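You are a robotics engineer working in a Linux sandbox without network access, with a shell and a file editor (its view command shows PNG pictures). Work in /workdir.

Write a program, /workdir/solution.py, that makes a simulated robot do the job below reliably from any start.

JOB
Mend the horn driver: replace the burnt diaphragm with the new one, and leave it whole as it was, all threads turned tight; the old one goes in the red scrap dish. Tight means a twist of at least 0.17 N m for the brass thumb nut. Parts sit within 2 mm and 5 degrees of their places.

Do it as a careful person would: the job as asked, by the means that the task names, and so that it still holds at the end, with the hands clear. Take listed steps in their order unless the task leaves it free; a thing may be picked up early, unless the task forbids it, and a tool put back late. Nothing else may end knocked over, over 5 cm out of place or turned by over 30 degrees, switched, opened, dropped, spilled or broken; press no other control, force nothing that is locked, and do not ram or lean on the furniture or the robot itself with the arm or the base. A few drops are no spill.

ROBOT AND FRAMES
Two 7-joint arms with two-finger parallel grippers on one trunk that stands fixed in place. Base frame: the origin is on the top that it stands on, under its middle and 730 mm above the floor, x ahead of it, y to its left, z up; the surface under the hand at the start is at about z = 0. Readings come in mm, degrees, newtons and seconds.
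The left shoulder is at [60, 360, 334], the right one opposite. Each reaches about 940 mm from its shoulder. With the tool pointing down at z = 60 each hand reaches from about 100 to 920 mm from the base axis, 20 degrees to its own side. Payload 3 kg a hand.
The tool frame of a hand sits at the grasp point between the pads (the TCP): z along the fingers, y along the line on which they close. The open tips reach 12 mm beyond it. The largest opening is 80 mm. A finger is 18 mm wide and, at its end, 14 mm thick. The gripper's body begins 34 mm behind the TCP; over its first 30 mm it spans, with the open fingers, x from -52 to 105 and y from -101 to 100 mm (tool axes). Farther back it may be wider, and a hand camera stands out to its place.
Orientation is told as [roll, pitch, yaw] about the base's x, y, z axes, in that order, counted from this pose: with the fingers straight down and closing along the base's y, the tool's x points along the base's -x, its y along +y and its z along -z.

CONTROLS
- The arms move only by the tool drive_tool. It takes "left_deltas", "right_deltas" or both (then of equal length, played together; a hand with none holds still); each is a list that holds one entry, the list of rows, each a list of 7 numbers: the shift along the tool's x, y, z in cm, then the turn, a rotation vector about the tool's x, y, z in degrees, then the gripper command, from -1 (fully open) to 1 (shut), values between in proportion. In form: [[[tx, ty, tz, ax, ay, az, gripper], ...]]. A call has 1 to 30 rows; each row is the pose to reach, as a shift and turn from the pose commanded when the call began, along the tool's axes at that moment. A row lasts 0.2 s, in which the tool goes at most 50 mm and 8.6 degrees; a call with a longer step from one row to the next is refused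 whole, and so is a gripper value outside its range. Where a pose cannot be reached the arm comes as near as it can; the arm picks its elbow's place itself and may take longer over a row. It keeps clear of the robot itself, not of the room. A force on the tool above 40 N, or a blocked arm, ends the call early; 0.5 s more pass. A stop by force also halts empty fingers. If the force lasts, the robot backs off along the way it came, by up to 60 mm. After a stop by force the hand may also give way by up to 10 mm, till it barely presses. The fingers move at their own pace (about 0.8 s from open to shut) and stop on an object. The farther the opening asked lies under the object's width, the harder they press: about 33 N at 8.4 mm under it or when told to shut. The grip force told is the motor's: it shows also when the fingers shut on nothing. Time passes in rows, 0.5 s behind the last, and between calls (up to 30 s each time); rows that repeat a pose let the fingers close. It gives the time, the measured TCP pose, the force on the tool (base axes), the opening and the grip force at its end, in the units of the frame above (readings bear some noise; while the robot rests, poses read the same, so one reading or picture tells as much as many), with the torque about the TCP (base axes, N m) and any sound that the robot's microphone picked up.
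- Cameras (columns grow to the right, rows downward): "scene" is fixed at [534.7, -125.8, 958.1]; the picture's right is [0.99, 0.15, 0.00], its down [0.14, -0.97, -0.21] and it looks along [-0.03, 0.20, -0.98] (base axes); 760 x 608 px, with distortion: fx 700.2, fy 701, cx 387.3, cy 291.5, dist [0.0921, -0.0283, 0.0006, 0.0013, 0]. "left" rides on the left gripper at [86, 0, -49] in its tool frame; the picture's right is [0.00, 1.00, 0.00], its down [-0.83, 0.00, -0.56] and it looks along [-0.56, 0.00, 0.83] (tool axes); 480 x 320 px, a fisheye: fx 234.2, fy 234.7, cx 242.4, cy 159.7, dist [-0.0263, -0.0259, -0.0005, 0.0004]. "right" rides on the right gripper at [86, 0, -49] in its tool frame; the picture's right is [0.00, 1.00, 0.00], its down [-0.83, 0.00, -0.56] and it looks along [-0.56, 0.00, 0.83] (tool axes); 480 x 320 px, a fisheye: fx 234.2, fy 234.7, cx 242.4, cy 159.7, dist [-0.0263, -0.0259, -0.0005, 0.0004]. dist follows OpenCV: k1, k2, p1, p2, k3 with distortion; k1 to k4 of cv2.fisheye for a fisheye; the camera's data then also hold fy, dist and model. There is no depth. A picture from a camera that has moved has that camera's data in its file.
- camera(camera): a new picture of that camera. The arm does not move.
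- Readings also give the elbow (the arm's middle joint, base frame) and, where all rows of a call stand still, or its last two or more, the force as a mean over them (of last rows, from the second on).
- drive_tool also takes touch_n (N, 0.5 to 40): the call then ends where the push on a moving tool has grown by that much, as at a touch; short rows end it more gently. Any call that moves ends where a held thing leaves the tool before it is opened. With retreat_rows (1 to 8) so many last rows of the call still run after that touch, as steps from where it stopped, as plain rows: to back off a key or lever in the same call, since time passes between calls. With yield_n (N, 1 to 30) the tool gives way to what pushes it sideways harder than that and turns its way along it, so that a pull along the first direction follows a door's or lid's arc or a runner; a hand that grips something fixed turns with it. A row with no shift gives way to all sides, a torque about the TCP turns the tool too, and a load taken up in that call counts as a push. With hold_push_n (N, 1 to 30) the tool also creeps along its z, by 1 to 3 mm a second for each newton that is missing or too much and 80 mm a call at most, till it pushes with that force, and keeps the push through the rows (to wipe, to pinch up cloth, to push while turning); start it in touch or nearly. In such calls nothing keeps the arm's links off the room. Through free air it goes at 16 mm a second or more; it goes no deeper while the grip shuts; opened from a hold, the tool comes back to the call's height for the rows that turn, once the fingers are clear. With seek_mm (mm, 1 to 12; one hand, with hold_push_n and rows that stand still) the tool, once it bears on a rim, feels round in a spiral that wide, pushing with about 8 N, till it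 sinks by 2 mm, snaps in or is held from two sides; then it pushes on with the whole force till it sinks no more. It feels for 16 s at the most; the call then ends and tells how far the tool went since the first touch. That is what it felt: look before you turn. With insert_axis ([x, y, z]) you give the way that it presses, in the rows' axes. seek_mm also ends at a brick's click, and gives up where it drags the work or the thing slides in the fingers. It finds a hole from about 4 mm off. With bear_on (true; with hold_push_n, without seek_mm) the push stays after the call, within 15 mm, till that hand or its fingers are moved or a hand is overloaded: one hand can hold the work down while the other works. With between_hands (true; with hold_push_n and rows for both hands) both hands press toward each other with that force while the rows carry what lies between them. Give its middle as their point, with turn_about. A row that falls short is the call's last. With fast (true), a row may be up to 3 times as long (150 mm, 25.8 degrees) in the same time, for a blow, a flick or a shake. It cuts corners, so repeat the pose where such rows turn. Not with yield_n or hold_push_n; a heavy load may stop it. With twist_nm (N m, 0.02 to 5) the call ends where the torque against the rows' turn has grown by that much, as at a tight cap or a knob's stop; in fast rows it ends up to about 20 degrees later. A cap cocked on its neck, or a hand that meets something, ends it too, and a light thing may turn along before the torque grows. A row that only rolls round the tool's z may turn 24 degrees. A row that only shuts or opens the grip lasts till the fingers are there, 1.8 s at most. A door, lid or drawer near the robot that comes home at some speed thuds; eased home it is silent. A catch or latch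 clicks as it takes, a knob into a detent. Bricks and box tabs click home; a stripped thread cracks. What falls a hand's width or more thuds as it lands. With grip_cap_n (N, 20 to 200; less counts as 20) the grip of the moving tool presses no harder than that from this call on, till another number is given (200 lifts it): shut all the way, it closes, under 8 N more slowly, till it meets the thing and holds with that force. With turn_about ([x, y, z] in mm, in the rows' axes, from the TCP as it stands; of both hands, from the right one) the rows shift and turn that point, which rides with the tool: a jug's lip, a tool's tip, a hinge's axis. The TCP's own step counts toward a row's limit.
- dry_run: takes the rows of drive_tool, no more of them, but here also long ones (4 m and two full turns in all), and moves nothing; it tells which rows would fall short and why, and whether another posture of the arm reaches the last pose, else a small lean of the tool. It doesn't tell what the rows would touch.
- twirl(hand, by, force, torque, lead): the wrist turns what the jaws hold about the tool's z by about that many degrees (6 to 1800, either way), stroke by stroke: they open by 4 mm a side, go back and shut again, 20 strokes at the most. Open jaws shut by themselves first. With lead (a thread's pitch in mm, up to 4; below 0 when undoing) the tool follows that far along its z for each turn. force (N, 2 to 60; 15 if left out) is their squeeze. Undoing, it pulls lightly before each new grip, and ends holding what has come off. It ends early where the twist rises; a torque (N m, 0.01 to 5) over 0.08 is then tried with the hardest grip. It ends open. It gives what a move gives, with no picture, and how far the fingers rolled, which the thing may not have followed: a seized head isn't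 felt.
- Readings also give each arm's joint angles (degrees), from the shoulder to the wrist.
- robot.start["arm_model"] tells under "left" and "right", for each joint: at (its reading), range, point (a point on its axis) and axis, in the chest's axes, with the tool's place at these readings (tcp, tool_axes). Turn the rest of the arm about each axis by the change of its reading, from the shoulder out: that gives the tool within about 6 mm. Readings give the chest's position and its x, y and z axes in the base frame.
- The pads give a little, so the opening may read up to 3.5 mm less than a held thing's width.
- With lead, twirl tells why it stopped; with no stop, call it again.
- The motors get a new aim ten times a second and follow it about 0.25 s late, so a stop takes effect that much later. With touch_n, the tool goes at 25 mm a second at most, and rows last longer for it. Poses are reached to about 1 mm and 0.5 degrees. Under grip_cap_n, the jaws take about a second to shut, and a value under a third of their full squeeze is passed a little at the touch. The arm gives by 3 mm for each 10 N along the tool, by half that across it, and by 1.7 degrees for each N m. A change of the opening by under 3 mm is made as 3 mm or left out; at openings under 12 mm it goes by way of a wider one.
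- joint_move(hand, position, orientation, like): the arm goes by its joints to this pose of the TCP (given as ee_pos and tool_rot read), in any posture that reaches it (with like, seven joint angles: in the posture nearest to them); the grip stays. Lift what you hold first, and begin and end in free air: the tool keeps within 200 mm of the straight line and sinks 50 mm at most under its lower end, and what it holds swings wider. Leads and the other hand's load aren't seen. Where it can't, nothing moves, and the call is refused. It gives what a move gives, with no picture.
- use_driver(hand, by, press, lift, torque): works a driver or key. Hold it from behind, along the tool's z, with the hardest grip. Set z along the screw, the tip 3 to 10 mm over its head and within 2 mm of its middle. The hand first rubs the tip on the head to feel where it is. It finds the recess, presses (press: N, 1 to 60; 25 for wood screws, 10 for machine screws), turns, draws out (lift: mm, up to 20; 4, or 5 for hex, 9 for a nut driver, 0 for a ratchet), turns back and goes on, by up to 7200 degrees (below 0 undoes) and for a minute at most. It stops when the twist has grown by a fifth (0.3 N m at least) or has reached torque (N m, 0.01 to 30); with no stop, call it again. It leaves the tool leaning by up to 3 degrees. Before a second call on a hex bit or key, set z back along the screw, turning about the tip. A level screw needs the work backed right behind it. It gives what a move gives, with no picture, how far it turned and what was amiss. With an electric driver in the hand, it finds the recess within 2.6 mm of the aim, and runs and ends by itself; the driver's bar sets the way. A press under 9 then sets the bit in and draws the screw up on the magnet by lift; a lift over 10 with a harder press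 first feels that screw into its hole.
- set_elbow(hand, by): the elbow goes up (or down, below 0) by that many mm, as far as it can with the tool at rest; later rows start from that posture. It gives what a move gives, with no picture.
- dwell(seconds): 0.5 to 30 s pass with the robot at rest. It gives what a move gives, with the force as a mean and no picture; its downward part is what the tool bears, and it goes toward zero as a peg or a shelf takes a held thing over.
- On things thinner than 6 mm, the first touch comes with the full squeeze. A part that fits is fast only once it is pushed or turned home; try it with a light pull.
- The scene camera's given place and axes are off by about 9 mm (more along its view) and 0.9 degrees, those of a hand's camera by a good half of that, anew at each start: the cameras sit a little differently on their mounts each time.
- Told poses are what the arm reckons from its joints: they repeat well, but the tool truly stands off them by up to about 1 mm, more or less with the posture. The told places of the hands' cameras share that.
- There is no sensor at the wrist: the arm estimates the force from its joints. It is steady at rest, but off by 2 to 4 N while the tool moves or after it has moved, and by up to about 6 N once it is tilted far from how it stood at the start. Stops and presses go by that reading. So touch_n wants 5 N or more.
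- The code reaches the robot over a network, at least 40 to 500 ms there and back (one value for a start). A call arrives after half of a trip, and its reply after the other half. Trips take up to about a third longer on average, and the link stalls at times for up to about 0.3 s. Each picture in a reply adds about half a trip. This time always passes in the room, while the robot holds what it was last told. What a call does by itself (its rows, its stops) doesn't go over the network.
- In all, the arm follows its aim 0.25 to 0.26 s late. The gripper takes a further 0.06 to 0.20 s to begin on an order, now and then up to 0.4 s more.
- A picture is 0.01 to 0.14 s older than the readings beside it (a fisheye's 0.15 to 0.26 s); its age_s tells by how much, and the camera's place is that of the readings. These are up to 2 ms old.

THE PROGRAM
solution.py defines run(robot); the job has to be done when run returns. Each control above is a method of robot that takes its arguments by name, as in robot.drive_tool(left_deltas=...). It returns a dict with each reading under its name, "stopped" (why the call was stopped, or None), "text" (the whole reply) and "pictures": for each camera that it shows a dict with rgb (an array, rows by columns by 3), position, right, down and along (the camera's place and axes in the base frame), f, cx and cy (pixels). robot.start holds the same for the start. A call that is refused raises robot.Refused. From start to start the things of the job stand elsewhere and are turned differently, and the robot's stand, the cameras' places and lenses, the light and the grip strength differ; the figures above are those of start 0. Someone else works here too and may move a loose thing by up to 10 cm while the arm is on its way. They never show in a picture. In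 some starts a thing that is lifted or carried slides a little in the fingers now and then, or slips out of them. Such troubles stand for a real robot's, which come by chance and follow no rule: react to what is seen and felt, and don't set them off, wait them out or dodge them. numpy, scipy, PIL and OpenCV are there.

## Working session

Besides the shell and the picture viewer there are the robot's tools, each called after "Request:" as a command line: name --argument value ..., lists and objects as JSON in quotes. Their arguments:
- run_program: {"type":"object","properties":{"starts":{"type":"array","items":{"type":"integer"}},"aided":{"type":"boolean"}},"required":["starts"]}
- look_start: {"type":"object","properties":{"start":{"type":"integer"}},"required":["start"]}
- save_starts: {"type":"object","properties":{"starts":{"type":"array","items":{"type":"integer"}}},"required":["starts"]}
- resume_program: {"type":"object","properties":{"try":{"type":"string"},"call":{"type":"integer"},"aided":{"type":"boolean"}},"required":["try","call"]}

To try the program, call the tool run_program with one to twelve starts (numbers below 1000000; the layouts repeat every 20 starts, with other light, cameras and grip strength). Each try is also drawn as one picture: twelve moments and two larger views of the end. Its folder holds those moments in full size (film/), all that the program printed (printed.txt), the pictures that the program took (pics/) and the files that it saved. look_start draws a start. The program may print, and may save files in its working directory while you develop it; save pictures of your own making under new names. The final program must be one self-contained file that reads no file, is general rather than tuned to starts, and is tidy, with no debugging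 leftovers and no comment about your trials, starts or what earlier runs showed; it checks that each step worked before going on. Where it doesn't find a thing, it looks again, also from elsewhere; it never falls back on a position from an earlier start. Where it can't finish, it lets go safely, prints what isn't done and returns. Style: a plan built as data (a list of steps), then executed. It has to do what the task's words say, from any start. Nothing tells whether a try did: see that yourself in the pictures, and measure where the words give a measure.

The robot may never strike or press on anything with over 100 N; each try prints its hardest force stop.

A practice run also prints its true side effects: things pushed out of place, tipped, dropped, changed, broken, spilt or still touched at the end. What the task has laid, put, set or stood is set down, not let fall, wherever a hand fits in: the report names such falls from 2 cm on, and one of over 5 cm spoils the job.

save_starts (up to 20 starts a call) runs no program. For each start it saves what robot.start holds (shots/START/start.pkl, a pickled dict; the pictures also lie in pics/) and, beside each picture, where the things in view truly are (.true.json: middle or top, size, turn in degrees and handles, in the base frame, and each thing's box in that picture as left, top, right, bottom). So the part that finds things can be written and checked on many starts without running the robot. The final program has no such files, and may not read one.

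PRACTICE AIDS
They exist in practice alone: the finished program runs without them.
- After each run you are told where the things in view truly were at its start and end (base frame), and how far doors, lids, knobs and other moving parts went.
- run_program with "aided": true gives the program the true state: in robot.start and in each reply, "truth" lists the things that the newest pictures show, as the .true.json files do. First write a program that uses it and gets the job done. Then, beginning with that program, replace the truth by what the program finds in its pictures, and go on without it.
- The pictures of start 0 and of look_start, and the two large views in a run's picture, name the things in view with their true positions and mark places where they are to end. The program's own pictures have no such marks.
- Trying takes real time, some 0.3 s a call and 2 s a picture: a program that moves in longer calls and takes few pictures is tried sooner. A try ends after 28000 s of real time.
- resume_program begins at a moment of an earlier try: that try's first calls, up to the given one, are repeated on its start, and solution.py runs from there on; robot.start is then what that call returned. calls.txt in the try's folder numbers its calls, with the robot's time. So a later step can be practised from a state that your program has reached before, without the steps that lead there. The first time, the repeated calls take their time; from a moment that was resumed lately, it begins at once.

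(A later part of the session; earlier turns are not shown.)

```bash
cd /workdir/dev; cat p1_vision.py
```

```text
"""Replace the burnt diaphragm of the horn driver, working with the right hand.

Lengths are in mm, angles in degrees. A pose is [x, y, z, yaw, lean_x, lean_y]:
a place, a turn about the upright axis, then a lean (a rotation vector about the
base's x and y). A part's pose is that of the middle of its foot; the hand's is
that of its grasp point, with x ahead (away from its camera), y along the jaws
and z up.
"""
from dataclasses import dataclass, replace

import cv2
import numpy as np
from scipy.optimize import least_squares
from scipy.spatial.transform import Rotation

X, Y, Z, YAW, LEAN_X, LEAN_Y = range(6)
TOOL_AXES = np.diag([-1.0, 1.0, -1.0])


class Trouble(Exception):
    """Something did not go as planned; the step may be tried again."""


# ---------------------------------------------------------------- geometry

def axes_of(pose):
    lean = Rotation.from_rotvec([pose[LEAN_X], pose[LEAN_Y], 0], degrees=True)
    return (lean * Rotation.from_euler("z", pose[YAW], degrees=True)).as_matrix()


def to_base(pose, points):
    return np.asarray(points, float) @ axes_of(pose).T + pose[:3]


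def to_local(pose, points):
    return (np.asarray(points, float) - pose[:3]) @ axes_of(pose)


def pose_of(place, axes):
    up = axes[:, Z]
    side = np.hypot(up[X], up[Y]) + 1e-9
    lean = np.array([-up[Y], up[X], 0]) * np.degrees(np.arctan2(side, up[Z])) / side
    level = Rotation.from_rotvec(-lean, degrees=True).as_matrix() @ axes
    return np.r_[place, np.degrees(np.arctan2(level[Y, X], level[X, X])), lean[:2]]


def seen_from(frame, pose):
    """The pose in the frame of another."""
    return pose_of(to_local(frame, pose[:3]), axes_of(frame).T @ axes_of(pose))


def carried(frame, pose):
    """The pose in the base frame of a thing that has the given one in another frame."""
    result = pose_of(to_base(frame, pose[:3]), axes_of(frame) @ axes_of(pose))
    return turned_to(result, nearest_turn(result[YAW], frame[YAW] + pose[YAW], 360))


def upright(place, z, yaw):
    return np.array([place[X], place[Y], z, yaw, 0.0, 0.0])


def shifted(pose, x=0.0, y=0.0, z=0.0):
    """The pose moved along its own axes."""
    return np.r_[to_base(pose, [x, y, z]), pose[3:]]


def raised(pose, z):
    return np.r_[pose[:2], z, pose[3:]]


def pitched(pose, angle):
    """The pose leant about its own y."""
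    return carried(pose, np.array([0, 0, 0, 0, 0, angle], float))


def turned_to(pose, yaw):
    return np.r_[pose[:3], yaw, pose[4:]]


def apart(a, b):
    return np.hypot(a[X] - b[X], a[Y] - b[Y])


def tilt_of(pose):
    return np.hypot(pose[LEAN_X], pose[LEAN_Y])


def nearest_turn(yaw, wanted, period):
    return wanted + (yaw - wanted + period / 2) % period - period / 2


def grid_around(place, radius, step):
    ticks = np.arange(-radius, radius + step / 2, step)
    return np.stack(np.meshgrid(place[X] + ticks, place[Y] + ticks), -1)


def at_height(grid, z):
    return np.concatenate([grid, np.broadcast_to(z, grid.shape[:-1])[..., None]], -1)


def disc(radius, z, inner=0.0, step=2.0):
    grid = grid_around((0, 0), radius, step)
    distance = np.linalg.norm(grid, axis=-1)
    return at_height(grid[(distance >= inner) & (distance <= radius)], z)


# ---------------------------------------------------------------- the things

# A colour is told by three tones: log(R/G), log(G/B) and log brightness.
WOOD_OVER_MAT = np.array([0.35, 0.20, 0.37])
GREY_TONES = np.array([-0.135, -0.25])
# The span of each tone for each material, counted from the board's wood. Two reds differ
# most in a fourth number: the first tone less the second.
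MATERIALS = {
    "wood": ((-0.08, 0.08), (-0.12, 0.15), (-1.0, 1.0)),
    "mat": ((-0.60, -0.26), (-0.45, -0.05), (-1.5, 1.0)),
    "brass": ((-0.10, 0.35), (0.28, 2.00), (-2.0, 1.0)),
    "ring": ((0.27, 0.90), (-0.25, 0.45), (-1.5, 1.0), (0.26, 0.65)),
    "dish": ((0.33, 1.30), (-0.50, 0.08), (-1.8, 1.0), (0.65, 2.00)),
    "felt": ((-0.21, -0.06), (-0.36, -0.14), (-0.6, 1.0)),
    "black": ((-0.28, 0.00), (-0.60, -0.17), (-3.0, -0.6)),
    "scorched": ((-0.40, 0.60), (-0.60, 0.40), (-4.0, -1.15)),
    "paper": ((-0.22, -0.04), (-0.40, -0.10), (-0.9, 1.0)),
    "grey": ((-0.26, -0.04), (-0.60, -0.15), (-3.0, 1.0)),
}


@dataclass(frozen=True)
class Shape:
    """What a thing looks like, in its own frame."""
    patches: tuple      # rings of colour: material, z, inner and outer radius, weight
    rims: tuple = ()    # round edges: x, y, radius, z, side seen, channel, its sign inside
    solids: tuple = ()  # cylinders that hide edges: x, y, radius, bottom, top
    period: float = 0   # the turn after which it looks the same; 0 if it is round
    least: float = 0.4  # the colour score from which a place is worth a closer look

    @property
    def core(self):
        return replace(self, rims=tuple(rim for rim in self.rims if rim[:2] == (0, 0)), period=0)


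@dataclass(frozen=True)
class Kind:
    """A loose part: its looks, how it is held and where it sits in the driver."""
    shape: Shape
    radius: float
    height: float
    grip_z: float          # the grasp point over its foot
    seat_z: float          # its foot over the table when it rests in the driver
    entry_z: float         # its foot where it first meets the driver
    boss: float = 0.0      # how far the middle of its underside stands out
    squash: float = 0.0    # how far a soft part gives in the grip
    play: float = 0.0      # how far it can lie off the middle of its seat
    top_rims: tuple = ()   # rims to go by on the bench, where shadow swallows its lower edge
    underside: tuple = ()  # two rings (radius, z); how much lighter the first is when upside down

    @property
    def middle(self):
        return (self.boss + self.height) / 2

    @property
    def solids(self):
        return self.shape.solids or ((0, 0, self.radius, 0, self.height),)

    @property
    def lying_shape(self):
        return replace(self.shape, rims=self.top_rims or self.shape.rims)


BOARD_TOP, BOARD_HALF, BOARD_MIDDLE = 9.0, (275.0, 110.0), (0.0, -5.0)
DISH_FLOOR, DISH_RIM, DISH_HALF = 13.0, 31.0, (47.5, 65.0)
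PLATE_TOP, COVER_TOP, STUD_TOP, STUD_X = 55.0, 79.0, 92.0, 39.0
BASE_TOP, BASE_HALF, LEAFLET_TOP = 17.0, 52.0, 265.0
THREAD_PITCH, THREAD_TURNS = 1.0, 6.0
STUDS = (-STUD_X, STUD_X)

MAGNET = Shape(
    patches=(("grey", PLATE_TOP, 25, 44, 0.5), ("wood", BOARD_TOP, 85, 100, 0.5)),
    rims=((0, 0, 48.1, 54.7, "all", "pale", 1),
          *((x, y, 2.75, 17.5, "all", "light", 1) for x in (-44, 44) for y in (-44, 44))),
    solids=((0, 0, 48, 17, PLATE_TOP), (0, 0, 27, PLATE_TOP, COVER_TOP),
            *((x, 0, 9, PLATE_TOP, COVER_TOP) for x in STUDS),
            *((x, 0, 12, COVER_TOP, 93) for x in STUDS)),
    period=90, least=0.65)
WHOLE_DRIVER = replace(
    MAGNET, period=180,
    rims=(*MAGNET.rims, (0, 0, 26.85, 78.7, "far", "light", -1),
          *((x, 0, 12.2, 93, "far", "yellow", 1) for x in STUDS),
          *((x, 0, 3.25, 93, "all", "light", -1) for x in STUDS)))
DISH = Shape(patches=(("dish", 22, 26, 42, 1.0), ("dish", 22, 88, 98, -1.0)), least=0.5)

NUT = Kind(
    Shape(patches=(("brass", 10, 4, 11, 1.0), ("brass", 10, 19, 25, -1.0)),
          rims=((0, 0, 12.15, 14, "far", "yellow", 1), (0, 0, 3.15, 14, "all", "light", -1),
                (0, 0, 12.0, 3, "near", "yellow", 1)), least=0.3),
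    radius=12.2, height=14, grip_z=14, boss=3,
    seat_z=COVER_TOP + THREAD_PITCH * THREAD_TURNS, entry_z=STUD_TOP)
COVER = Kind(
    Shape(patches=(("black", 18, 0, 24, 1.0), ("black", 18, 36, 50, -1.0)),
          rims=((0, 0, 26.8, 24, "far", "light", -1), (0, 0, 26.8, 0, "near", "light", -1),
                *((x, 0, 8.85, 24, "far", "light", -1) for x in STUDS),
                *((x, 0, 8.85, 0, "near", "light", -1) for x in STUDS),
                *((x, 0, 3.2, 24, "all", "light", -1) for x in STUDS)),
          solids=((0, 0, 26.8, 0, 24.6),
                  *((x * k, 0, r, 0, 24.6) for x in STUDS for k, r in ((1, 8.8), (0.75, 8.5)))),
          period=180),
    radius=26.8, height=24, grip_z=18, seat_z=PLATE_TOP, entry_z=STUD_TOP,
    underside=((25, 24), (20, 24), 0.35))
PAD = Kind(
    Shape(patches=(("felt", 9, 0, 17, 1.0), ("felt", 9, 26, 32, -0.6)),
          rims=((0, 0, 20, 12, "far", None, 1), (0, 0, 20, 3, "near", "tint", -1))),
    radius=20.1, height=12, grip_z=15.5, seat_z=63, entry_z=66, boss=3, squash=16, play=2,
    top_rims=((0, 0, 20.1, 12, "all", "pale", 1),), underside=((11, 15), (17, 12), 0.04))
DIAPHRAGM = Kind(
    Shape(patches=(("ring", 13, 13, 21, 1.0), ("ring", 13, 29, 35, -1.0)),
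          rims=((0, 0, 22, 17, "far", "warm", 1), (0, 0, 21.5, 6, "near", "warm", 1),
                (0, 0, 15.4, 17, "all", None, 1)), least=0.3),
    radius=22, height=17, grip_z=18.5, seat_z=49, entry_z=PLATE_TOP, boss=6)

# The hand: how far its tips reach, and the edge of a tip as its camera sees it.
TIP_REACH = 12.0
FINGER_HALF, FINGER_THICK, TIP_EDGE_Z = 9.0, 14.0, -8.9
BODY_X, BODY_HALF, BODY_Z = (-105.0, 52.0), 101.0, 34.0


# ---------------------------------------------------------------- seeing

SEEN, WELL_SEEN = 0.5, 0.75  # the share of an outline that must show; one that leaves no doubt


def sample(image, pixels):
    pixels = pixels.astype(np.float32)
    return cv2.remap(image, pixels[..., 0], pixels[..., 1], cv2.INTER_LINEAR,
                     borderMode=cv2.BORDER_REPLICATE)


class Camera:
    """What has been learnt about a camera: its true seat, and the green mat's colour in it."""

    def __init__(self):
        self.mount = np.zeros(6)
        self.mat = None

    def balance(self, tones):
        """The tones counted from those of the board's wood."""
        some = tones[::3, ::3].reshape(-1, 3)
        if self.mat is None:
            lit = some[some[:, 2] > 3.3]
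            green = lit[:, 1] - 2 * lit[:, 0]
            self.mat = np.median(lit[green > np.percentile(green, 85)], axis=0)
        for width in (0.10, 0.07, 0.07):
            alike = np.linalg.norm(some[:, :2] - self.mat[:2], axis=1) < width
            if alike.mean() > 0.03:
                self.mat = np.median(some[alike], axis=0)
        return (tones - self.mat - WOOD_OVER_MAT).astype(np.float32)


class View:
    """One picture; for the hand's camera, with the hand's pose, opening and load (kind, pose)."""

    def __init__(self, picture, camera, hand=None, opening=0.0, load=None):
        self.picture, self.camera = picture, camera
        self.hand, self.opening, self.load = hand, opening, load
        axes = np.array([picture["right"], picture["down"], picture["along"]], float).T
        self.axes = Rotation.from_matrix(axes).as_matrix()
        self.rgb = cv2.GaussianBlur(picture["rgb"].astype(np.float32), (0, 0), 0.6)
        red, green, blue = np.log(self.rgb + 5).transpose(2, 0, 1)
        light = np.log(self.rgb.mean(2) + 5)
        self.tones = camera.balance(np.dstack([red - green, green - blue, light]))
        tint = np.linalg.norm(self.tones[..., :2] - GREY_TONES, axis=2).astype(np.float32)
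        self.channels = {"yellow": green - blue, "warm": red - blue, "light": light,
                         "tint": tint, "pale": light - 4 * tint}

    def frame(self):
        mount = self.camera.mount
        turn = Rotation.from_rotvec(mount[3:], degrees=True).as_matrix()
        return self.picture["position"] + self.axes @ mount[:3], self.axes @ turn

    def project(self, points):
        eye, axes = self.frame()
        x, y, z = np.moveaxis((points - eye) @ axes, -1, 0)
        picture, k = self.picture, self.picture["dist"]
        if picture["model"] == "fisheye":
            side = np.hypot(x, y) + 1e-9
            angle = np.arctan2(side, z)
            gain = angle * np.polyval([k[3], k[2], k[1], k[0], 1], angle ** 2) / side
        else:
            gain = np.polyval([k[4], k[1], k[0], 1], np.minimum((x * x + y * y) / z ** 2, 1)) / z
        return np.stack([picture["cx"] + picture["f"] * gain * x,
                         picture["cy"] + picture["fy"] * gain * y], -1)

    def sees(self, points):
        """Which points lie in the picture and are not behind the fingers or their load."""
        height, width = self.rgb.shape[:2]
        pixels = self.project(points)
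        seen = np.all((pixels > 3) & (pixels < (width - 4, height - 4)), -1)
        if self.hand is None:
            return seen
        seen &= np.linalg.norm(pixels - (width / 2, height / 2), axis=-1) < 0.47 * width
        eye = to_local(self.hand, self.frame()[0])
        rays = to_local(self.hand, points) - eye

        def crossing(x):
            share = (x - eye[X]) / np.maximum(rays[..., X], 1e-6)
            return share < 1, eye[Y] + share * rays[..., Y], eye[Z] + share * rays[..., Z]

        for x in (-FINGER_HALF, FINGER_HALF):
            behind, y, z = crossing(x)
            seen &= ~(behind & (z > TIP_EDGE_Z - 2) & (np.abs(y) > self.opening / 2 - 1))
        seen &= crossing(0.0)[2] < 18
        if self.load is not None:
            kind, pose = self.load
            local, eye = to_local(pose, points).reshape(-1, 3), to_local(pose, self.frame()[0])
            for x, y, radius, bottom, top in kind.solids:
                hidden = blocked(local, eye, (x, y, radius + 2, bottom - 7, top))
                seen &= ~hidden.reshape(seen.shape)
        return seen

    def share_of(self, material, points):
        """How much each point of a grid looks like the material, from 0 to 1."""
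        tones = sample(self.tones, self.project(points))
        low, high = np.array(MATERIALS[material]).T
        tones = np.dstack([tones, tones[..., 0] - tones[..., 1]])[..., :len(low)]
        inside = np.minimum(tones - low, high - tones) / (0.06, 0.08, 0.3, 0.08)[:len(low)]
        return (np.clip(inside + 0.5, 0, 1).prod(-1) * self.sees(points)).astype(np.float32)


def spots(views, shape, place, radius, levels):
    """Poses near the place where the colours suit a thing with its foot at one of the levels."""
    step = 2.0 if radius < 250 else 3.0
    grid = grid_around(place, radius + max(patch[3] for patch in shape.patches), step)
    scores = np.zeros((len(levels), *grid.shape[:2]), np.float32)
    for material, z, inner, outer, weight in shape.patches:
        distance = np.linalg.norm(grid_around((0, 0), step * np.ceil(outer / step), step), axis=-1)
        ring = ((distance >= inner) & (distance <= outer)).astype(np.float32)
        for score, level in zip(scores, levels):
            share = np.mean([view.share_of(material, at_height(grid, level + z))
                             for view in views], axis=0)
            score += weight * cv2.filter2D(share, -1, ring / ring.sum())
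    scores[:, np.linalg.norm(grid - place[:2], axis=-1) > radius] = 0
    found = []
    while scores.max() > shape.least and len(found) < 5:
        layer, row, column = np.unravel_index(scores.argmax(), scores.shape)
        found.append(upright(grid[row, column], levels[layer], place[YAW]))
        scores[:, np.linalg.norm(grid - grid[row, column], axis=-1) < 2 * shape.patches[0][3]] = 0
    return found


def coloured(views, pose, material, z, inner, outer):
    """How much a ring at that height of a thing looks like the material, in the best view."""
    points = to_base(pose, disc(outer, z, inner))[None]
    return max(view.share_of(material, points).sum() / max(view.sees(points).sum(), 20)
               for view in views)


def is_bare(view, pose, material, radius):
    """Whether no blot of another colour shows on the material round the place."""
    grid = grid_around((0, 0), radius, 2.0)
    points = to_base(pose, at_height(grid, 0))
    other = view.sees(points) & (view.share_of(material, points) < 0.1)
    other &= np.linalg.norm(grid, axis=-1) <= radius
    return cv2.blur(other.astype(np.float32), (5, 5)).max() < 0.7


def lighter(views, pose, ring, other):
    """How much lighter one ring (radius, z) on a thing looks than another, as a log."""
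    angles = np.linspace(0, 2 * np.pi, 36, endpoint=False)
    points = to_base(pose, [at_height(radius * np.c_[np.cos(angles), np.sin(angles)], z)
                            for radius, z in (ring, other)])
    lights = [sample(view.channels["light"], view.project(points)) for view in views]
    return np.mean([np.median(first - second) for first, second in lights])


def outline(shape, eye):
    """Points on the rims in sight from the eye, their outward normals and their rims' numbers."""
    points, normals, numbers = [], [], []
    for number, (x, y, radius, z, side, _, _) in enumerate(shape.rims):
        angles = np.linspace(0, 2 * np.pi, int(np.clip(2.5 * radius, 20, 90)), endpoint=False)
        normal = np.stack([np.cos(angles), np.sin(angles), 0 * angles], 1)
        point = np.array([x, y, z]) + radius * normal
        near, over = ((eye - point) * normal).sum(1) > 0, eye[Z] > z
        keep = {"near": near == over, "far": near != over, "all": np.full(len(near), over)}[side]
        beside = point + (0, 0, 1) if side == "all" else point + 0.8 * normal
        for solid in shape.solids:
            keep = keep & ~blocked(beside, eye, solid)
        if abs(eye[Z] - z) < 0.5 * np.linalg.norm(eye):
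            normal[:, Z] = {"near": -1, "far": 1, "all": 0}[side]
        points.append(point[keep])
        normals.append(normal[keep])
        numbers.append(np.full(keep.sum(), number))
    return np.concatenate(points), np.concatenate(normals), np.concatenate(numbers)


def blocked(points, eye, solid):
    x, y, radius, bottom, top = solid
    rays, start = eye - points, points[:, :2] - (x, y)
    low, high = np.sort(np.clip([(z - points[:, Z]) / rays[:, Z] for z in (bottom, top)], 0, 1), 0)
    closest = -(start * rays[:, :2]).sum(1) / ((rays[:, :2] ** 2).sum(1) + 1e-9)
    passing = start + np.clip(closest, low, high)[:, None] * rays[:, :2]
    return (np.linalg.norm(passing, axis=1) < radius) & (points[:, Z] < top - 0.5)


class Edges:
    """The edges that a picture shows within reach (in pixels) of where model points should be."""

    def __init__(self, view, pose, points, tangents, normals, cues, reach):
        self.view, self.points = view, points
        pixels = view.project(to_base(pose, points))
        along = view.project(to_base(pose, points + 0.1 * tangents)) - pixels
        along /= np.linalg.norm(along, axis=1)[:, None] + 1e-12
        across = along[:, ::-1] * (1, -1)
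        outward = view.project(to_base(pose, points + 0.1 * normals)) - pixels
        across *= np.sign((outward * across).sum(1))[:, None]
        steps = np.arange(-reach - 3, reach + 3.25, 0.5)
        lines = pixels[:, None] + across[:, None] * steps[:, None]

        def profile(image, rows):
            return sum(sample(image, lines[rows] + k * along[rows, None]) for k in (-1, 0, 1)) / 3

        every = np.arange(len(points))
        slope = np.linalg.norm(np.gradient(profile(view.rgb, every), 0.5, axis=1), axis=2)
        contrast = slope / 60
        for name, image in view.channels.items():
            rows = [row for row in every if cues[row][0] == name]
            if rows:
                values = profile(image, rows) * np.array([[cues[row][1]] for row in rows])
                contrast[rows, 2:-2] = values[:, :-4] - values[:, 4:]
        nearness = np.exp(-0.5 * (steps / (0.8 * reach)) ** 2) * (np.abs(steps) <= reach)
        best = np.clip((contrast * nearness).argmax(1), 6, len(steps) - 7)
        strength = contrast[every, best]
        window = np.arange(-2, 3)
        best = best + slope[every[:, None], best[:, None] + window].argmax(1) - 2
        peak = slope[every[:, None], best[:, None] + window]
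        peak = peak - peak.min(1)[:, None] + 1e-6
        self.offsets = steps[best] + 0.5 * (peak @ window) / peak.sum(1)
        self.found, self.across = pixels + across * self.offsets[:, None], across
        self.weights = np.clip(strength / 0.15, 0, 1) * (strength > 0.05)

    def misfit(self, pose):
        gaps = self.view.project(to_base(pose, self.points)) - self.found
        return (gaps * self.across).sum(1) * self.weights

    def hits(self, within):
        return (np.abs(self.offsets) < within) & (self.weights > 0)


def edges_of(views, shape, pose, reach, pinch=1.0):
    """The edges of a thing in each view that shows some of it; pinch narrows it along its y."""
    result = []
    for view in views:
        points, normals, numbers = outline(shape, to_local(pose, view.frame()[0]))
        tangents = np.cross((0, 0, 1), normals) * (1, pinch, 1)
        points = points * (1, pinch, 1)
        seen = view.sees(to_base(pose, points))
        if seen.any():
            cues = [shape.rims[number][5:] for number in numbers[seen]]
            result.append(
                Edges(view, pose, points[seen], tangents[seen], normals[seen], cues, reach))
    return result


def support(views, shape, pose, within=1.2, pinch=1.0):
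    """The share of a thing's outline that shows where the pose puts it, in the poorest view."""
    edges = edges_of(views, shape, pose, within + 1, pinch)
    if len(edges) < len(views):
        return 0.0
    return min(each.hits(within).sum() / max(len(each.points), 30) for each in edges)


def solve(misfit, count, softness):
    """The change of so many numbers that makes the misfit least, heeding outliers little."""
    return least_squares(lambda change: np.r_[misfit(change), 0.01 * change], np.zeros(count),
                         loss="cauchy", f_scale=softness, max_nfev=12).x


def changed(pose, free, change):
    pose = np.array(pose, float)
    pose[list(free)] += change
    return pose


def fit(views, shape, pose, free, reaches=(5, 3, 2)):
    """The pose that lays the thing's outline on the pictures; only the free numbers change."""
    for reach in reaches:
        edges = edges_of(views, shape, pose, reach)
        if edges:
            pose = changed(pose, free, solve(
                lambda change: np.concatenate(
                    [each.misfit(changed(pose, free, change)) for each in edges]),
                len(free), reach / 4))
    return pose


def fit_roughly(views, shape, pose, radius, rise):
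    """The pose moved, by up to radius sideways and rise in height, to the strongest outline."""
    shifts = np.concatenate([disc(radius, z, step=1.5) for z in np.arange(-rise, rise + 1, 3.0)])
    scores = np.zeros(len(shifts))
    for view in views:
        points, normals, numbers = outline(shape, to_local(pose, view.frame()[0]))
        for number, (*_, channel, sign) in enumerate(shape.rims):
            rows = np.flatnonzero((numbers == number) & view.sees(to_base(pose, points)))[::2]
            if channel and rows.size:
                inside, outside = (
                    sample(view.channels[channel], view.project(
                        to_base(pose, points[rows] + side * normals[rows]) + shifts[:, None]))
                    for side in (-1.3, 1.3))
                scores += np.tanh(sign * (inside - outside) / 0.15).sum(1)
    return np.r_[pose[:3] + shifts[scores.argmax()], pose[3:]]


def fit_middle(views, shape, pose, radius, rise):
    """Fit the place of a thing by the rims round its axis."""
    pose = fit_roughly(views, shape.core, pose, radius, rise)
    return fit(views, shape.core, pose, (X, Y, Z), (3, 2))


def fit_turn(views, shape, pose, radius, rise):
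    """Fit a thing that is not round: first its middle, then its turn, then both."""
    pose = fit_middle(views, shape, pose, radius, rise)
    yaws = pose[YAW] + np.arange(-shape.period / 2, shape.period / 2, 3.0)
    pose[YAW] = max(yaws, key=lambda yaw: support(views, shape, turned_to(pose, yaw), 2.5))
    return fit(views, shape, pose, (X, Y, Z, YAW))


def fit_lying(views, shape, pose, tilts):
    """Fit a loose part, trying the tilts every way; also tell how much of its outline shows."""
    free = (X, Y, Z, LEAN_X, LEAN_Y) + ((YAW,) if shape.period else ())
    leans = [pose[4:]] + [tilt * np.array([np.cos(angle), np.sin(angle)]) for tilt in tilts
                          for angle in np.linspace(0, 2 * np.pi, 4 + tilt // 10, endpoint=False)]
    middle = to_base(pose, (0, 0, shape.patches[0][1]))
    best, best_support = pose, -1.0
    for lean in leans:
        guess = shifted(np.r_[middle, pose[YAW], lean], z=-shape.patches[0][1])
        guess = (fit_turn if shape.period else fit_roughly)(views, shape, guess, 10, 9)
        guess = fit(views, shape, guess, free)
        share = support(views, shape, guess)
        if share > best_support + 0.03:
            best, best_support = guess, share
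        if best_support > WELL_SEEN:
            break
    return best, best_support


def tip_edges(view, reach):
    """The edges of both fingertips, which tie the camera to the hand."""
    points = np.array([(-FINGER_HALF, side * (view.opening / 2 + y), TIP_EDGE_Z)
                       for side in (-1, 1) for y in np.arange(3.0, 8.5, 0.5)])
    tangents, normals = (np.tile(axis, (len(points), 1)) for axis in ((0, 1, 0), (0, 0, -1)))
    return Edges(view, view.hand, points, tangents, normals, [("light", -1)] * len(points), reach)


def calibrate(views, poses):
    """Learn the hand camera's seat from views of the whole driver, each with its own fit."""
    camera, pose, free = views[0].camera, poses[0], (X, Y, Z, YAW)
    for reach in (None, 5, 3, 2, 2):
        if reach is None:
            edges = [each for view, own in zip(views, poses)
                     for each in edges_of([view], WHOLE_DRIVER, own, 2)]
            tips = []
        else:
            edges = edges_of(views, WHOLE_DRIVER, pose, reach)
            tips = [tip_edges(view, 2 * reach) for view in views]
        mount = camera.mount

        def misfit(change):
            camera.mount = mount + change[4:]
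            return np.concatenate([each.misfit(changed(pose, free, change[:4])) for each in edges]
                                  + [each.misfit(each.view.hand) for each in tips]
                                  + [0.05 * camera.mount, [0.3 * (pose[Z] + change[Z])]])

        change = solve(misfit, 10, (reach or 20) / 4)
        camera.mount, pose = mount + change[4:], changed(pose, free, change[:4])
    return pose


def dish_pose(view, place, level):
    """The dish as a whole red rectangle round the place, with y along its length; or None."""
    step, radius = 2.0, 150.0
    grid = at_height(grid_around(place, radius, step), level + DISH_RIM - 3)
    red = (view.share_of("dish", grid) > 0.4).astype(np.uint8)
    red = cv2.morphologyEx(red, cv2.MORPH_OPEN, np.ones((3, 3)))
    contours, _ = cv2.findContours(red, cv2.RETR_EXTERNAL, cv2.CHAIN_APPROX_SIMPLE)
    if not contours:
        return None
    middle, size, angle = cv2.minAreaRect(max(contours, key=cv2.contourArea))
    if np.abs(np.sort(size) * step - 2 * np.array(DISH_HALF)).max() > 16:
        return None
    return upright(grid[0, 0, :2] + step * np.array(middle), level,
                   angle if size[0] < size[1] else angle + 90)


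def tall_things(views, driver):
    """Points on what stands beside the board: the leaflet, which leans back from its foot."""
    step = 6.0
    grid = at_height(grid_around(driver, 450, step), driver[Z])
    paper = np.max([view.share_of("paper", grid) for view in views], axis=0) > 0.5
    paper = (paper & ~over_board(driver, grid, 25)).astype(np.uint8)
    paper = cv2.morphologyEx(paper, cv2.MORPH_OPEN, np.ones((3, 3)))
    paper = cv2.morphologyEx(paper, cv2.MORPH_CLOSE, np.ones((31, 31)))
    depth = step * cv2.distanceTransform(paper, cv2.DIST_L2, 3)
    return at_height(grid[..., :2], np.minimum(2.5 * depth, LEAFLET_TOP))[depth > 0]


def over_board(driver, points, margin=0.0):
    inside = np.abs(to_local(driver, points)[..., :2] - BOARD_MIDDLE) - BOARD_HALF
    return inside.max(-1) < margin
```

```bash
cd /workdir/dev; sed -n 1,450p p2_job.py
```

```text
# ---------------------------------------------------------------- the arms

SHOULDER = (60.0, -360.0)     # the right one
WRIST_TURNS = (-95.0, 185.0)  # the right hand's usable yaws, counted from the arm's heading
WRIST_Z = 210.0               # the wrist over the grasp point
WRIST_REACH = (345.0, 780.0)  # how near to the shoulder and how far from it the wrist may be
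LEFT_REST, RIGHT_REST = (520.0, 480.0, 420.0), (480.0, -480.0, 300.0)


def heading_to(place):
    return np.degrees(np.arctan2(place[Y] - SHOULDER[Y], place[X] - SHOULDER[X]))


def usable_yaws(place, wanted, spacing):
    """Yaws so far apart that the wrist can take at the place, nearest to the wanted one first."""
    low, high = heading_to(place) + np.array(WRIST_TURNS)
    yaws = wanted + np.arange(-720, 720, spacing)
    return sorted(yaws[(yaws >= low) & (yaws <= high)], key=lambda yaw: abs(yaw - wanted))


def reach_of(hand):
    return apart(to_base(hand, (0, 0, WRIST_Z)), SHOULDER)


def cramp(hand):
    """How much farther out (or, below 0, in) the wrist would have to be to suit the elbow."""
    return np.clip(reach_of(hand), *WRIST_REACH) - reach_of(hand)


def backbend(hand):
    """About how far a leaning hand tips back past the line of the forearm, with the elbow up."""
    forearm = 0.11 * (reach_of(hand) - WRIST_REACH[0]) + 0.15 * (hand[Z] - 50)
    lean = np.degrees((apart(hand, SHOULDER) - reach_of(hand)) / WRIST_Z)
    return max(0.0, lean - forearm) if tilt_of(hand) > 6 else 0.0


def eased(hand):
    """An upright pose of the hand, leant from or to the shoulder where that eases the elbow."""
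    heading = np.radians(heading_to(hand))
    lean = np.clip(np.degrees(cramp(hand) / WRIST_Z), -25, 25)
    return np.r_[hand[:4], -lean * np.sin(heading), lean * np.cos(heading)]


def alike(hand, other):
    """Whether two poses of the hand put the fingers in much the same places."""
    turn = axes_of(hand).T @ axes_of(other)
    return apart(hand, other) < 10 and abs(turn[Y, Y]) > 0.9 and turn[Z, Z] > 0.98


def crowding(hand, opening, points):
    """How far the points come into the room that the fingers and the gripper's body need."""
    x, y, z = to_local(hand, points).T
    fingers = np.max([abs(x) - FINGER_HALF, abs(y) - opening / 2 - FINGER_THICK,
                      -TIP_REACH - z], axis=0)
    body = np.max([BODY_X[0] - x, x - BODY_X[1], abs(y) - BODY_HALF, BODY_Z - z], axis=0)
    return max(0.0, 5 - fingers.min(initial=5), 10 - body.min(initial=10))


class Arm:
    """One arm. It keeps the pose last commanded, its aim, since rows count from there."""

    def __init__(self, robot, side):
        self.robot, self.side, self.reply = robot, side, robot.start
        self.aim, self.asked_opening = self.pose, min(self.read("opening"), 80.0)
        self.easy_posture, self.elbow_out = list(self.read("joint angles")), False

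    def read(self, name):
        return self.reply[f"{self.side}_{name}"]

    @property
    def pose(self):
        turn = Rotation.from_euler("xyz", self.read("tool_rot"), degrees=True)
        pose = pose_of(self.read("ee_pos"), turn.as_matrix())
        middle = heading_to(pose) + np.mean(WRIST_TURNS) if self.side == "right" else 0
        return turned_to(pose, nearest_turn(pose[YAW], middle, 360))

    def drive(self, path, **options):
        """Run through (pose, opening) pairs, one a row; tell whether nothing stopped the hand."""
        axes, turn, rows = axes_of(self.aim) @ TOOL_AXES, np.zeros(3), []
        for pose, opening in path:
            short = Rotation.from_matrix(axes.T @ axes_of(pose) @ TOOL_AXES).as_rotvec(degrees=True)
            past_half_turn = np.linalg.norm(short - turn) > 90
            turn = short * (1 - 360 / np.linalg.norm(short)) if past_half_turn else short
            row = np.r_[(pose[:3] - self.aim[:3]) @ axes / 10, turn, 1 - opening / 40]
            rows.append(row.round(4).tolist())
        self.reply = self.robot.drive_tool(**{f"{self.side}_deltas": [rows]}, **options)
        self.aim, self.asked_opening = path[-1]
        if self.reply["stopped"] or "hold_push_n" in options:
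            self.aim = self.pose
        return not self.reply["stopped"]

    def move(self, pose, step=30.0, **options):
        """Go straight to the pose at so many mm a row; tell whether nothing stopped the hand."""
        change = pose - self.aim
        count = max(np.linalg.norm(change[:3]) / step, (abs(change[YAW]) + tilt_of(change)) / 8)
        poses = [*np.linspace(self.aim, pose, int(count) + 2)[1:], pose]
        return all(self.drive([(each, self.asked_opening) for each in poses[k:k + 20]], **options)
                   for k in range(0, len(poses), 20))

    def swing(self, pose):
        """Go through free air by the joints, which leaves the wrist untwisted."""
        angles = Rotation.from_matrix(axes_of(pose)).as_euler("xyz", degrees=True)
        try:
            self.reply = self.robot.joint_move(hand=self.side, position=pose[:3].tolist(),
                                               orientation=angles.tolist(), like=self.easy_posture)
        except self.robot.Refused:
            self.move(pose)
        self.aim = self.pose
        if np.linalg.norm((self.aim - pose)[:3]) > 10:
            raise Trouble(f"the {self.side} hand did not get where it was sent")

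    def suit_elbow(self, pose):
        """Keep the elbow out to the side while the hand tips back, or the wrist would flip."""
        out = backbend(pose) > 0 or (self.elbow_out and tilt_of(self.aim) > 6)
        if out != self.elbow_out:
            self.reply = self.robot.set_elbow(hand=self.side, by=-150 if out else 300)
            self.elbow_out = out

    def settle(self, pose):
        """Take out what the hand falls short of the pose by."""
        for _ in range(2):
            if 0.4 < apart(self.pose, pose) < 3:
                self.aim = np.r_[self.pose[:2], self.aim[2:]]
                self.move(pose)

    def jaws(self, opening, **options):
        self.drive([(self.aim, min(opening, 80.0))], **options)

    def seek(self):
        """Feel round for the hole under what the hand bears on, and push it home."""
        self.drive([(self.aim, self.asked_opening)] * 2, hold_push_n=8, seek_mm=4)

    def stroke(self, start, turn, rise, force, pace=23.5):
        """Open round a nut, wind back to the start yaw, grip with the force and turn it."""
        def rolled(pose, yaw, rise, pace):
            count = int(abs(yaw - pose[YAW]) / pace) + 1
            return np.linspace(pose, shifted(turned_to(pose, yaw), z=rise), count + 1)[1:]

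        wide = 2 * NUT.radius + 10
        back = rolled(self.aim, start, 0.0, 23.5)
        forth = rolled(back[-1], start + turn, rise, pace)
        path = [(pose, wide) for pose in (self.aim, *back)]
        path += [(pose, 0.0) for pose in (back[-1], *forth)]
        if not self.drive(path, grip_cap_n=force):
            raise Trouble("the hand was stopped while turning a nut")

    def holds(self, kind):
        width = 2 * kind.radius
        return (width - kind.squash - 5 < self.read("opening") < np.hypot(width, kind.height) + 1
                and self.read("finger_force") > 3)


# ---------------------------------------------------------------- the job

CARRY_Z, SURVEY_Z = 135.0, 290.0
LIGHT_GRIP, HARD_GRIP = 21.0, 38.0
TIGHT_TWIST = 0.22  # N m, with a margin over the 0.17 asked for
FLAT, STEEP = 6.0, 45.0  # the tilt that counts as none; the most that the hand can follow
PITCHES = (0, 10, -10, 20, -20, 30, 40)  # the camera leaves little room to pitch the hand back
# In the driver's frame: places to lay parts down, to pass them on and to search from.
SPARE_PLACES = ((-175, -25), (0, -170), (-100, -170), (100, -170))
MEETING_PLACE = (50, -150, 300)
LOOKOUTS = ((0, 0), (170, -60), (-130, -60), (280, 0))
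# Views for calibration: the yaw from the arm's heading, the hand's height, its pitch.
CALIBRATION_VIEWS = ((0, 220, 0), (-90, 160, 0), (0, 140, 0), (0, 150, -20), (90, 150, 0))


@dataclass(eq=False)
class Part:
    name: str
    kind: Kind
    aside: tuple = ()        # where it waits meanwhile, in the driver's frame
    seat_x: float = 0.0      # where it belongs on the line through the studs
    beneath: str = ""        # the part that it could jolt by falling on the driver
    shiny: bool = None       # whether its dome shines, for a diaphragm
    pose: np.ndarray = None  # where it was last seen or put
    fallen: bool = False     # whether it fell there, so that it has to be set down anew
    dropped: bool = False    # whether it has ever fallen, and so may lie any way up
    upturned: bool = False   # whether it lies upside down; the pose then goes by its rim
    tried: tuple = ()        # the grasps tried since it was last held


class Job:
    """What is known of the bench, and the steps that the plan is made of."""

    def __init__(self, robot):
        self.robot = robot
        self.arm, self.left = Arm(robot, "right"), Arm(robot, "left")
        self.camera, self.scene_camera = Camera(), Camera()
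        self.parts = {part.name: part for part in (
            Part("near nut", NUT, (-155, -88), -STUD_X), Part("far nut", NUT, (-113, -92), STUD_X),
            Part("cover", COVER, (-135, 50), beneath="felt pad"),
            Part("felt pad", PAD, (-122, -30)),
            Part("burnt diaphragm", DIAPHRAGM, shiny=False),
            Part("new diaphragm", DIAPHRAGM, shiny=True))}
        self.driver, self.dish, self.tall = None, None, np.zeros((0, 3))
        self.held, self.hold = None, None  # the part in the hand, and its pose in the hand's frame
        self.askew = False                 # whether it was taken at an angle
        self.jolted = False                # whether something has fallen on the driver
        self.clinging = False              # whether a part stayed on a finger when they opened
        self.slant = 0.0                   # the turn of the pictures, changed after a vain search

    # ------------------------------------------------------------ moving about

    def move(self, pose, **options):
        arrived = self.arm.move(pose, **options)
        self.check_held()
        return arrived

    def check_held(self):
        if self.held is not None and not self.arm.holds(self.held.kind):
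            part, self.held = self.held, None
            part.fallen = part.dropped = True
            part.pose = upright(self.arm.pose, self.driver[Z] + BOARD_TOP, self.arm.pose[YAW])
            self.jolted |= apart(part.pose, self.driver) < 100
            raise Trouble(f"the {part.name} slipped out of the fingers")

    def rise(self):
        if self.arm.aim[Z] < CARRY_Z - 1:
            self.move(raised(self.arm.aim, CARRY_Z), step=15)

    def travel(self, pose):
        """Go to a pose by way of the carrying height."""
        self.rise()
        self.arm.suit_elbow(pose)
        arrived = self.move(raised(pose, max(pose[Z], CARRY_Z)))
        if arrived and pose[Z] < CARRY_Z:
            arrived = self.move(pose, step=5, touch_n=10)
        if not arrived or np.linalg.norm((self.arm.pose - pose)[:3]) > 4:
            raise Trouble("the hand did not get where it was sent")

    def obstacles(self, place, but):
        """The top points of each thing round the place."""
        ground = at_height(grid_around(place, 130, 4), self.driver[Z]).reshape(-1, 3)
        ground[over_board(self.driver, ground), Z] += BOARD_TOP
        base = at_height(grid_around((0, 0), BASE_HALF, 4), BASE_TOP).reshape(-1, 3)
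        studs = np.array([(x, 0, z) for x in STUDS for z in (COVER_TOP, STUD_TOP)])
        things = [ground, self.tall, to_base(self.driver, np.r_[base, disc(48, PLATE_TOP)]),
                  to_base(self.driver, studs)]
        if self.dish is not None:
            tray = at_height(grid_around((0, 0), DISH_HALF[Y], 2.5), DISH_RIM).reshape(-1, 3)
            beyond = (np.abs(tray[:, :2]) - DISH_HALF).max(1)
            things.append(to_base(self.dish, tray[(beyond <= 0) & (beyond > -6)]))
        return things + [to_base(part.pose, np.concatenate([
            disc(radius, top) + (x, y, 0) for x, y, radius, _, top in part.kind.solids]))
            for part in self.lying(but)]

    def lying(self, but=None):
        return [part for part in self.parts.values()
                if part.pose is not None and part not in (but, self.held)]

    def roomiest(self, hands, opening, but=None, handicaps=None):
        """Of some poses for the hand, best liked first, the one that keeps clearest of things."""
        things = self.obstacles(hands[0], but)
        handicaps = handicaps or 0.3 * np.arange(len(hands))
        costs = [sum(crowding(hand, opening, points) ** 2 for points in things)
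                 + (cramp(hand) / 6) ** 2 + (backbend(hand) / 6) ** 2 for hand in hands]
        return hands[int(np.argmin(np.add(costs, handicaps)))]

    # ------------------------------------------------------------ looking

    def snap(self):
        picture = self.robot.camera(camera="right")["pictures"]["right"]
        load = None if self.held is None else (self.held.kind, carried(self.arm.pose, self.hold))
        return View(picture, self.camera, self.arm.pose, self.arm.read("opening"), load)

    def look(self, hand):
        self.rise()
        if self.held is None:
            self.arm.asked_opening = 80.0
        self.travel(hand)
        return self.snap()

    def look_before(self, hand):
        """A picture of the place where the hand is to go, from over it."""
        return self.look(eased(shifted(upright(hand, CARRY_Z, hand[YAW]), x=30)))

    def views_of(self, place, height=CARRY_Z):
        """Two pictures of the place from different sides."""
        hands = [eased(shifted(upright(place, height, yaw), x=30))
                 for yaw in usable_yaws(place, self.driver[YAW] + self.slant, 30)]
        last = self.roomiest(hands, 80)
        others = [hand for hand in hands if 45 < abs(hand[YAW] - last[YAW]) < 135]
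        first = self.roomiest(sorted(others, key=lambda hand: -hand[YAW]), 80)
        return [self.look(first), self.look(last)]

    def likely_places(self, shape, last):
        """Where a thing may be: where it was, then wherever its colours show from higher up."""
        if last is not None:
            yield last
        centre = self.driver if last is None else last
        lookouts = sorted((shifted(self.driver, x, y) for x, y in LOOKOUTS),
                          key=lambda lookout: apart(lookout, centre))
        tried = []
        for lookout in lookouts:
            for yaw in usable_yaws(lookout, self.driver[YAW] + self.slant, 180):
                view = self.look(eased(upright(lookout, 230, yaw)))
                found = spots([view], shape, lookout, 240, [self.driver[Z] + BOARD_TOP])
                for spot in sorted(found, key=lambda spot: apart(spot, centre)):
                    standing = np.linalg.norm(self.tall[:, :2] - spot[:2], axis=1) < 20
                    new = all(apart(spot, old) > 15 for old in tried)
                    if new and not standing.any() and abs(cramp(spot)) < 70:
                        tried.append(spot)
                        yield spot

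    def search(self, name, shape, last, levels, identify, height=CARRY_Z):
        """The pose of a thing and the pictures that show it; identify fits and judges guesses."""
        for place in self.likely_places(shape, last):
            views = self.views_of(place, height)
            guesses = [place] + spots(views, shape, place, 60, np.add(levels, self.driver[Z]))
            pose = next(identify(views, guesses), None)
            if pose is not None:
                self.slant = 0.0
                return pose, views
        self.slant = nearest_turn(self.slant + 70, 0, 180)
        raise Trouble(f"the {name} was not found")

    def find_driver(self):
        def identify(views, guesses):
            for guess in guesses:
                pose = fit_turn(views, MAGNET, turned_to(guess, self.driver[YAW]), 15, 0)
                pose = fit(views, MAGNET, raised(pose, self.driver[Z]), (X, Y, YAW), (3, 2))
                if support(views, MAGNET, pose) > SEEN:
                    yield pose

        self.driver, views = self.search("driver", MAGNET, self.driver, [0], identify)
        return views

    def find_dish(self):
        def identify(views, guesses):
            poses = (dish_pose(view, guess, self.driver[Z])
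                     for guess in guesses for view in views[::-1])
            return (pose for pose in poses if pose is not None)

        self.dish, _ = self.search("scrap dish", DISH, self.dish, [0], identify, height=190)

    def find(self, part):
        """Update where the part lies, and give the pictures that show it."""
        shape = part.kind.shape

        def identify(views, guesses):
            if any(apart(guess, self.seat_of(part)) < 12 for guess in guesses):
                self.driver = fit(views, MAGNET, self.driver, (X, Y, YAW))
                pose = fit_middle(views, shape, self.seat_of(part), 4, 6)
                if (self.in_seat(part, pose) and support(views, shape.core, pose) > SEEN
                        and self.may_be(part, views, pose)):
                    yield self.at_rest(part, views, pose)
            tilts, least = ((25, 55, 85), SEEN) if part.dropped else ((25,), SEEN + 0.1)
            best = None
            for guess in guesses:
                pose, share = fit_lying(views, part.kind.lying_shape, guess, tilts)
                if share > least and self.may_be(part, views, pose):
                    best, least = pose, share
                if least > WELL_SEEN:
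                    break
            if best is not None:
                yield self.at_rest(part, views, best)

        part.pose, views = self.search(part.name, shape, part.pose, range(0, 100, 9), identify)
        return views

    def may_be(self, part, views, pose):
        """Whether a fitted outline has the part's colours and is not that of its like."""
        shares = [coloured([view], pose, *part.kind.shape.patches[0][:4]) for view in views]
        if not -10 < pose[Z] < 110 or max(shares) < 0.4 or min(shares) < 0.2:
            return False
        if part.shiny is not None:
            return part.shiny == (coloured(views, pose, "scorched", 12, 0, 10) < 0.5)
        return not any(other is not part and other.kind is part.kind
                       and apart(other.pose, pose) < other.kind.radius
                       for other in self.parts.values())

    def at_rest(self, part, views, pose):
        """A fitted pose made exact where the part lies flat, either way up, on something known."""
        steep = tilt_of(pose) > STEEP
        part.upturned = part.dropped and not steep and self.shows_underside(part.kind, views, pose)
        if steep:
            return pose
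        levels = self.driver[Z] + np.array([0, BOARD_TOP, DISH_FLOOR, COVER_TOP, part.kind.seat_z])
        levels -= part.upturned * part.kind.boss
        level = levels[np.abs(levels - pose[Z]).argmin()]
        flat = upright(pose, level if abs(level - pose[Z]) < 2 else pose[Z], pose[YAW])
        flat, shape = self.refit(part, views, flat), part.kind.lying_shape
        leans = support(views, shape, pose) > support(views, shape, flat) + 0.08
        return pose if leans and tilt_of(pose) > FLAT else flat

    def shows_underside(self, kind, views, pose):
        """Upside down a part is shaded otherwise, or its rim sits lower by its boss."""
        if kind.underside:
            ring, other, least = kind.underside
            return lighter(views, pose, ring, other) > least
        ground = (COVER_TOP if pose[Z] > PLATE_TOP else DISH_FLOOR if self.in_dish(pose)
                  else BOARD_TOP if over_board(self.driver, pose[:3]) else 0)
        return abs(pose[Z] + kind.boss - self.driver[Z] - ground) < kind.boss / 2

    def shape_at(self, part, pose):
        """In the driver only a part's round middle stands out."""
        return part.kind.shape.core if self.in_seat(part, pose) else part.kind.lying_shape

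    def refit(self, part, views, pose):
        shape = self.shape_at(part, pose)
        return fit(views, shape, pose, (X, Y, YAW) if shape.period else (X, Y), (3, 2))

    def seat_of(self, part):
        return shifted(self.driver, x=part.seat_x, z=part.kind.seat_z)

    def in_seat(self, part, pose):
        """Whether the pose is the part's place; a nut may be anywhere on its thread."""
        seat, period = self.seat_of(part), part.kind.shape.period
        lowest = seat[Z] - (THREAD_PITCH * THREAD_TURNS if part.kind is NUT else 0)
        turn = nearest_turn(pose[YAW] - seat[YAW], 0, period) if period else 0
        return (apart(pose, seat) < 1.8 + part.kind.play and lowest - 3 < pose[Z] < seat[Z] + 2
                and tilt_of(pose) < FLAT and abs(turn) < 4)

    def in_dish(self, pose):
        return (self.dish is not None and pose[Z] < DISH_RIM
                and np.all(np.abs(to_local(self.dish, pose[:3])[:2]) < np.array(DISH_HALF) - 15))

    def is_seated(self, part):
        return self.in_seat(part, part.pose) and not part.upturned

    # ------------------------------------------------------------ taking and putting

    def grasps(self, part):
        """Poses of the hand round the part, each with a handicap; square to it is best."""
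        kind, pose = part.kind, part.pose
        z = max(kind.grip_z, kind.boss + TIP_REACH + 2) if part.upturned else kind.grip_z
        if kind.shape.period:
            yaws = usable_yaws(pose, nearest_turn(pose[YAW], self.driver[YAW], 180), 180)
        else:
            yaws = usable_yaws(pose, self.driver[YAW], 15)
        pitches = (0,) if self.is_seated(part) else PITCHES if tilt_of(pose) < STEEP else ()
        for rank, yaw in enumerate(yaws):
            for pitch in pitches:
                hand = pitched(shifted(turned_to(pose, yaw), z=z + min(abs(pitch) / 10, 2)), pitch)
                yield hand, 0.3 * rank + (20 + abs(pitch) / 4 if pitch else 0)
            for share in (0, 0.25, 0.5) if tilt_of(pose) > FLAT else ():
                hand = np.r_[to_base(pose, (0, 0, kind.middle)), yaw, share * pose[4:]]
                roll, pitch = np.radians(seen_from(hand, pose)[4:])
                lift = ((z - kind.middle) * np.cos(pitch) + 3 * abs(np.sin(pitch))
                        - 0.6 * kind.radius * abs(np.sin(roll)))
                yield shifted(hand, z=lift), 35 + (15 * roll) ** 2 + 5 * pitch

    def reach_for(self, part, views):
        """Bring the open fingers round a part that the pictures show, after a closer look."""
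        opening = min(2 * part.kind.radius + 16, 80)
        hands, handicaps = zip(*((hand, handicap + 50 * sum(alike(hand, old) for old in part.tried))
                                 for hand, handicap in self.grasps(part)))
```

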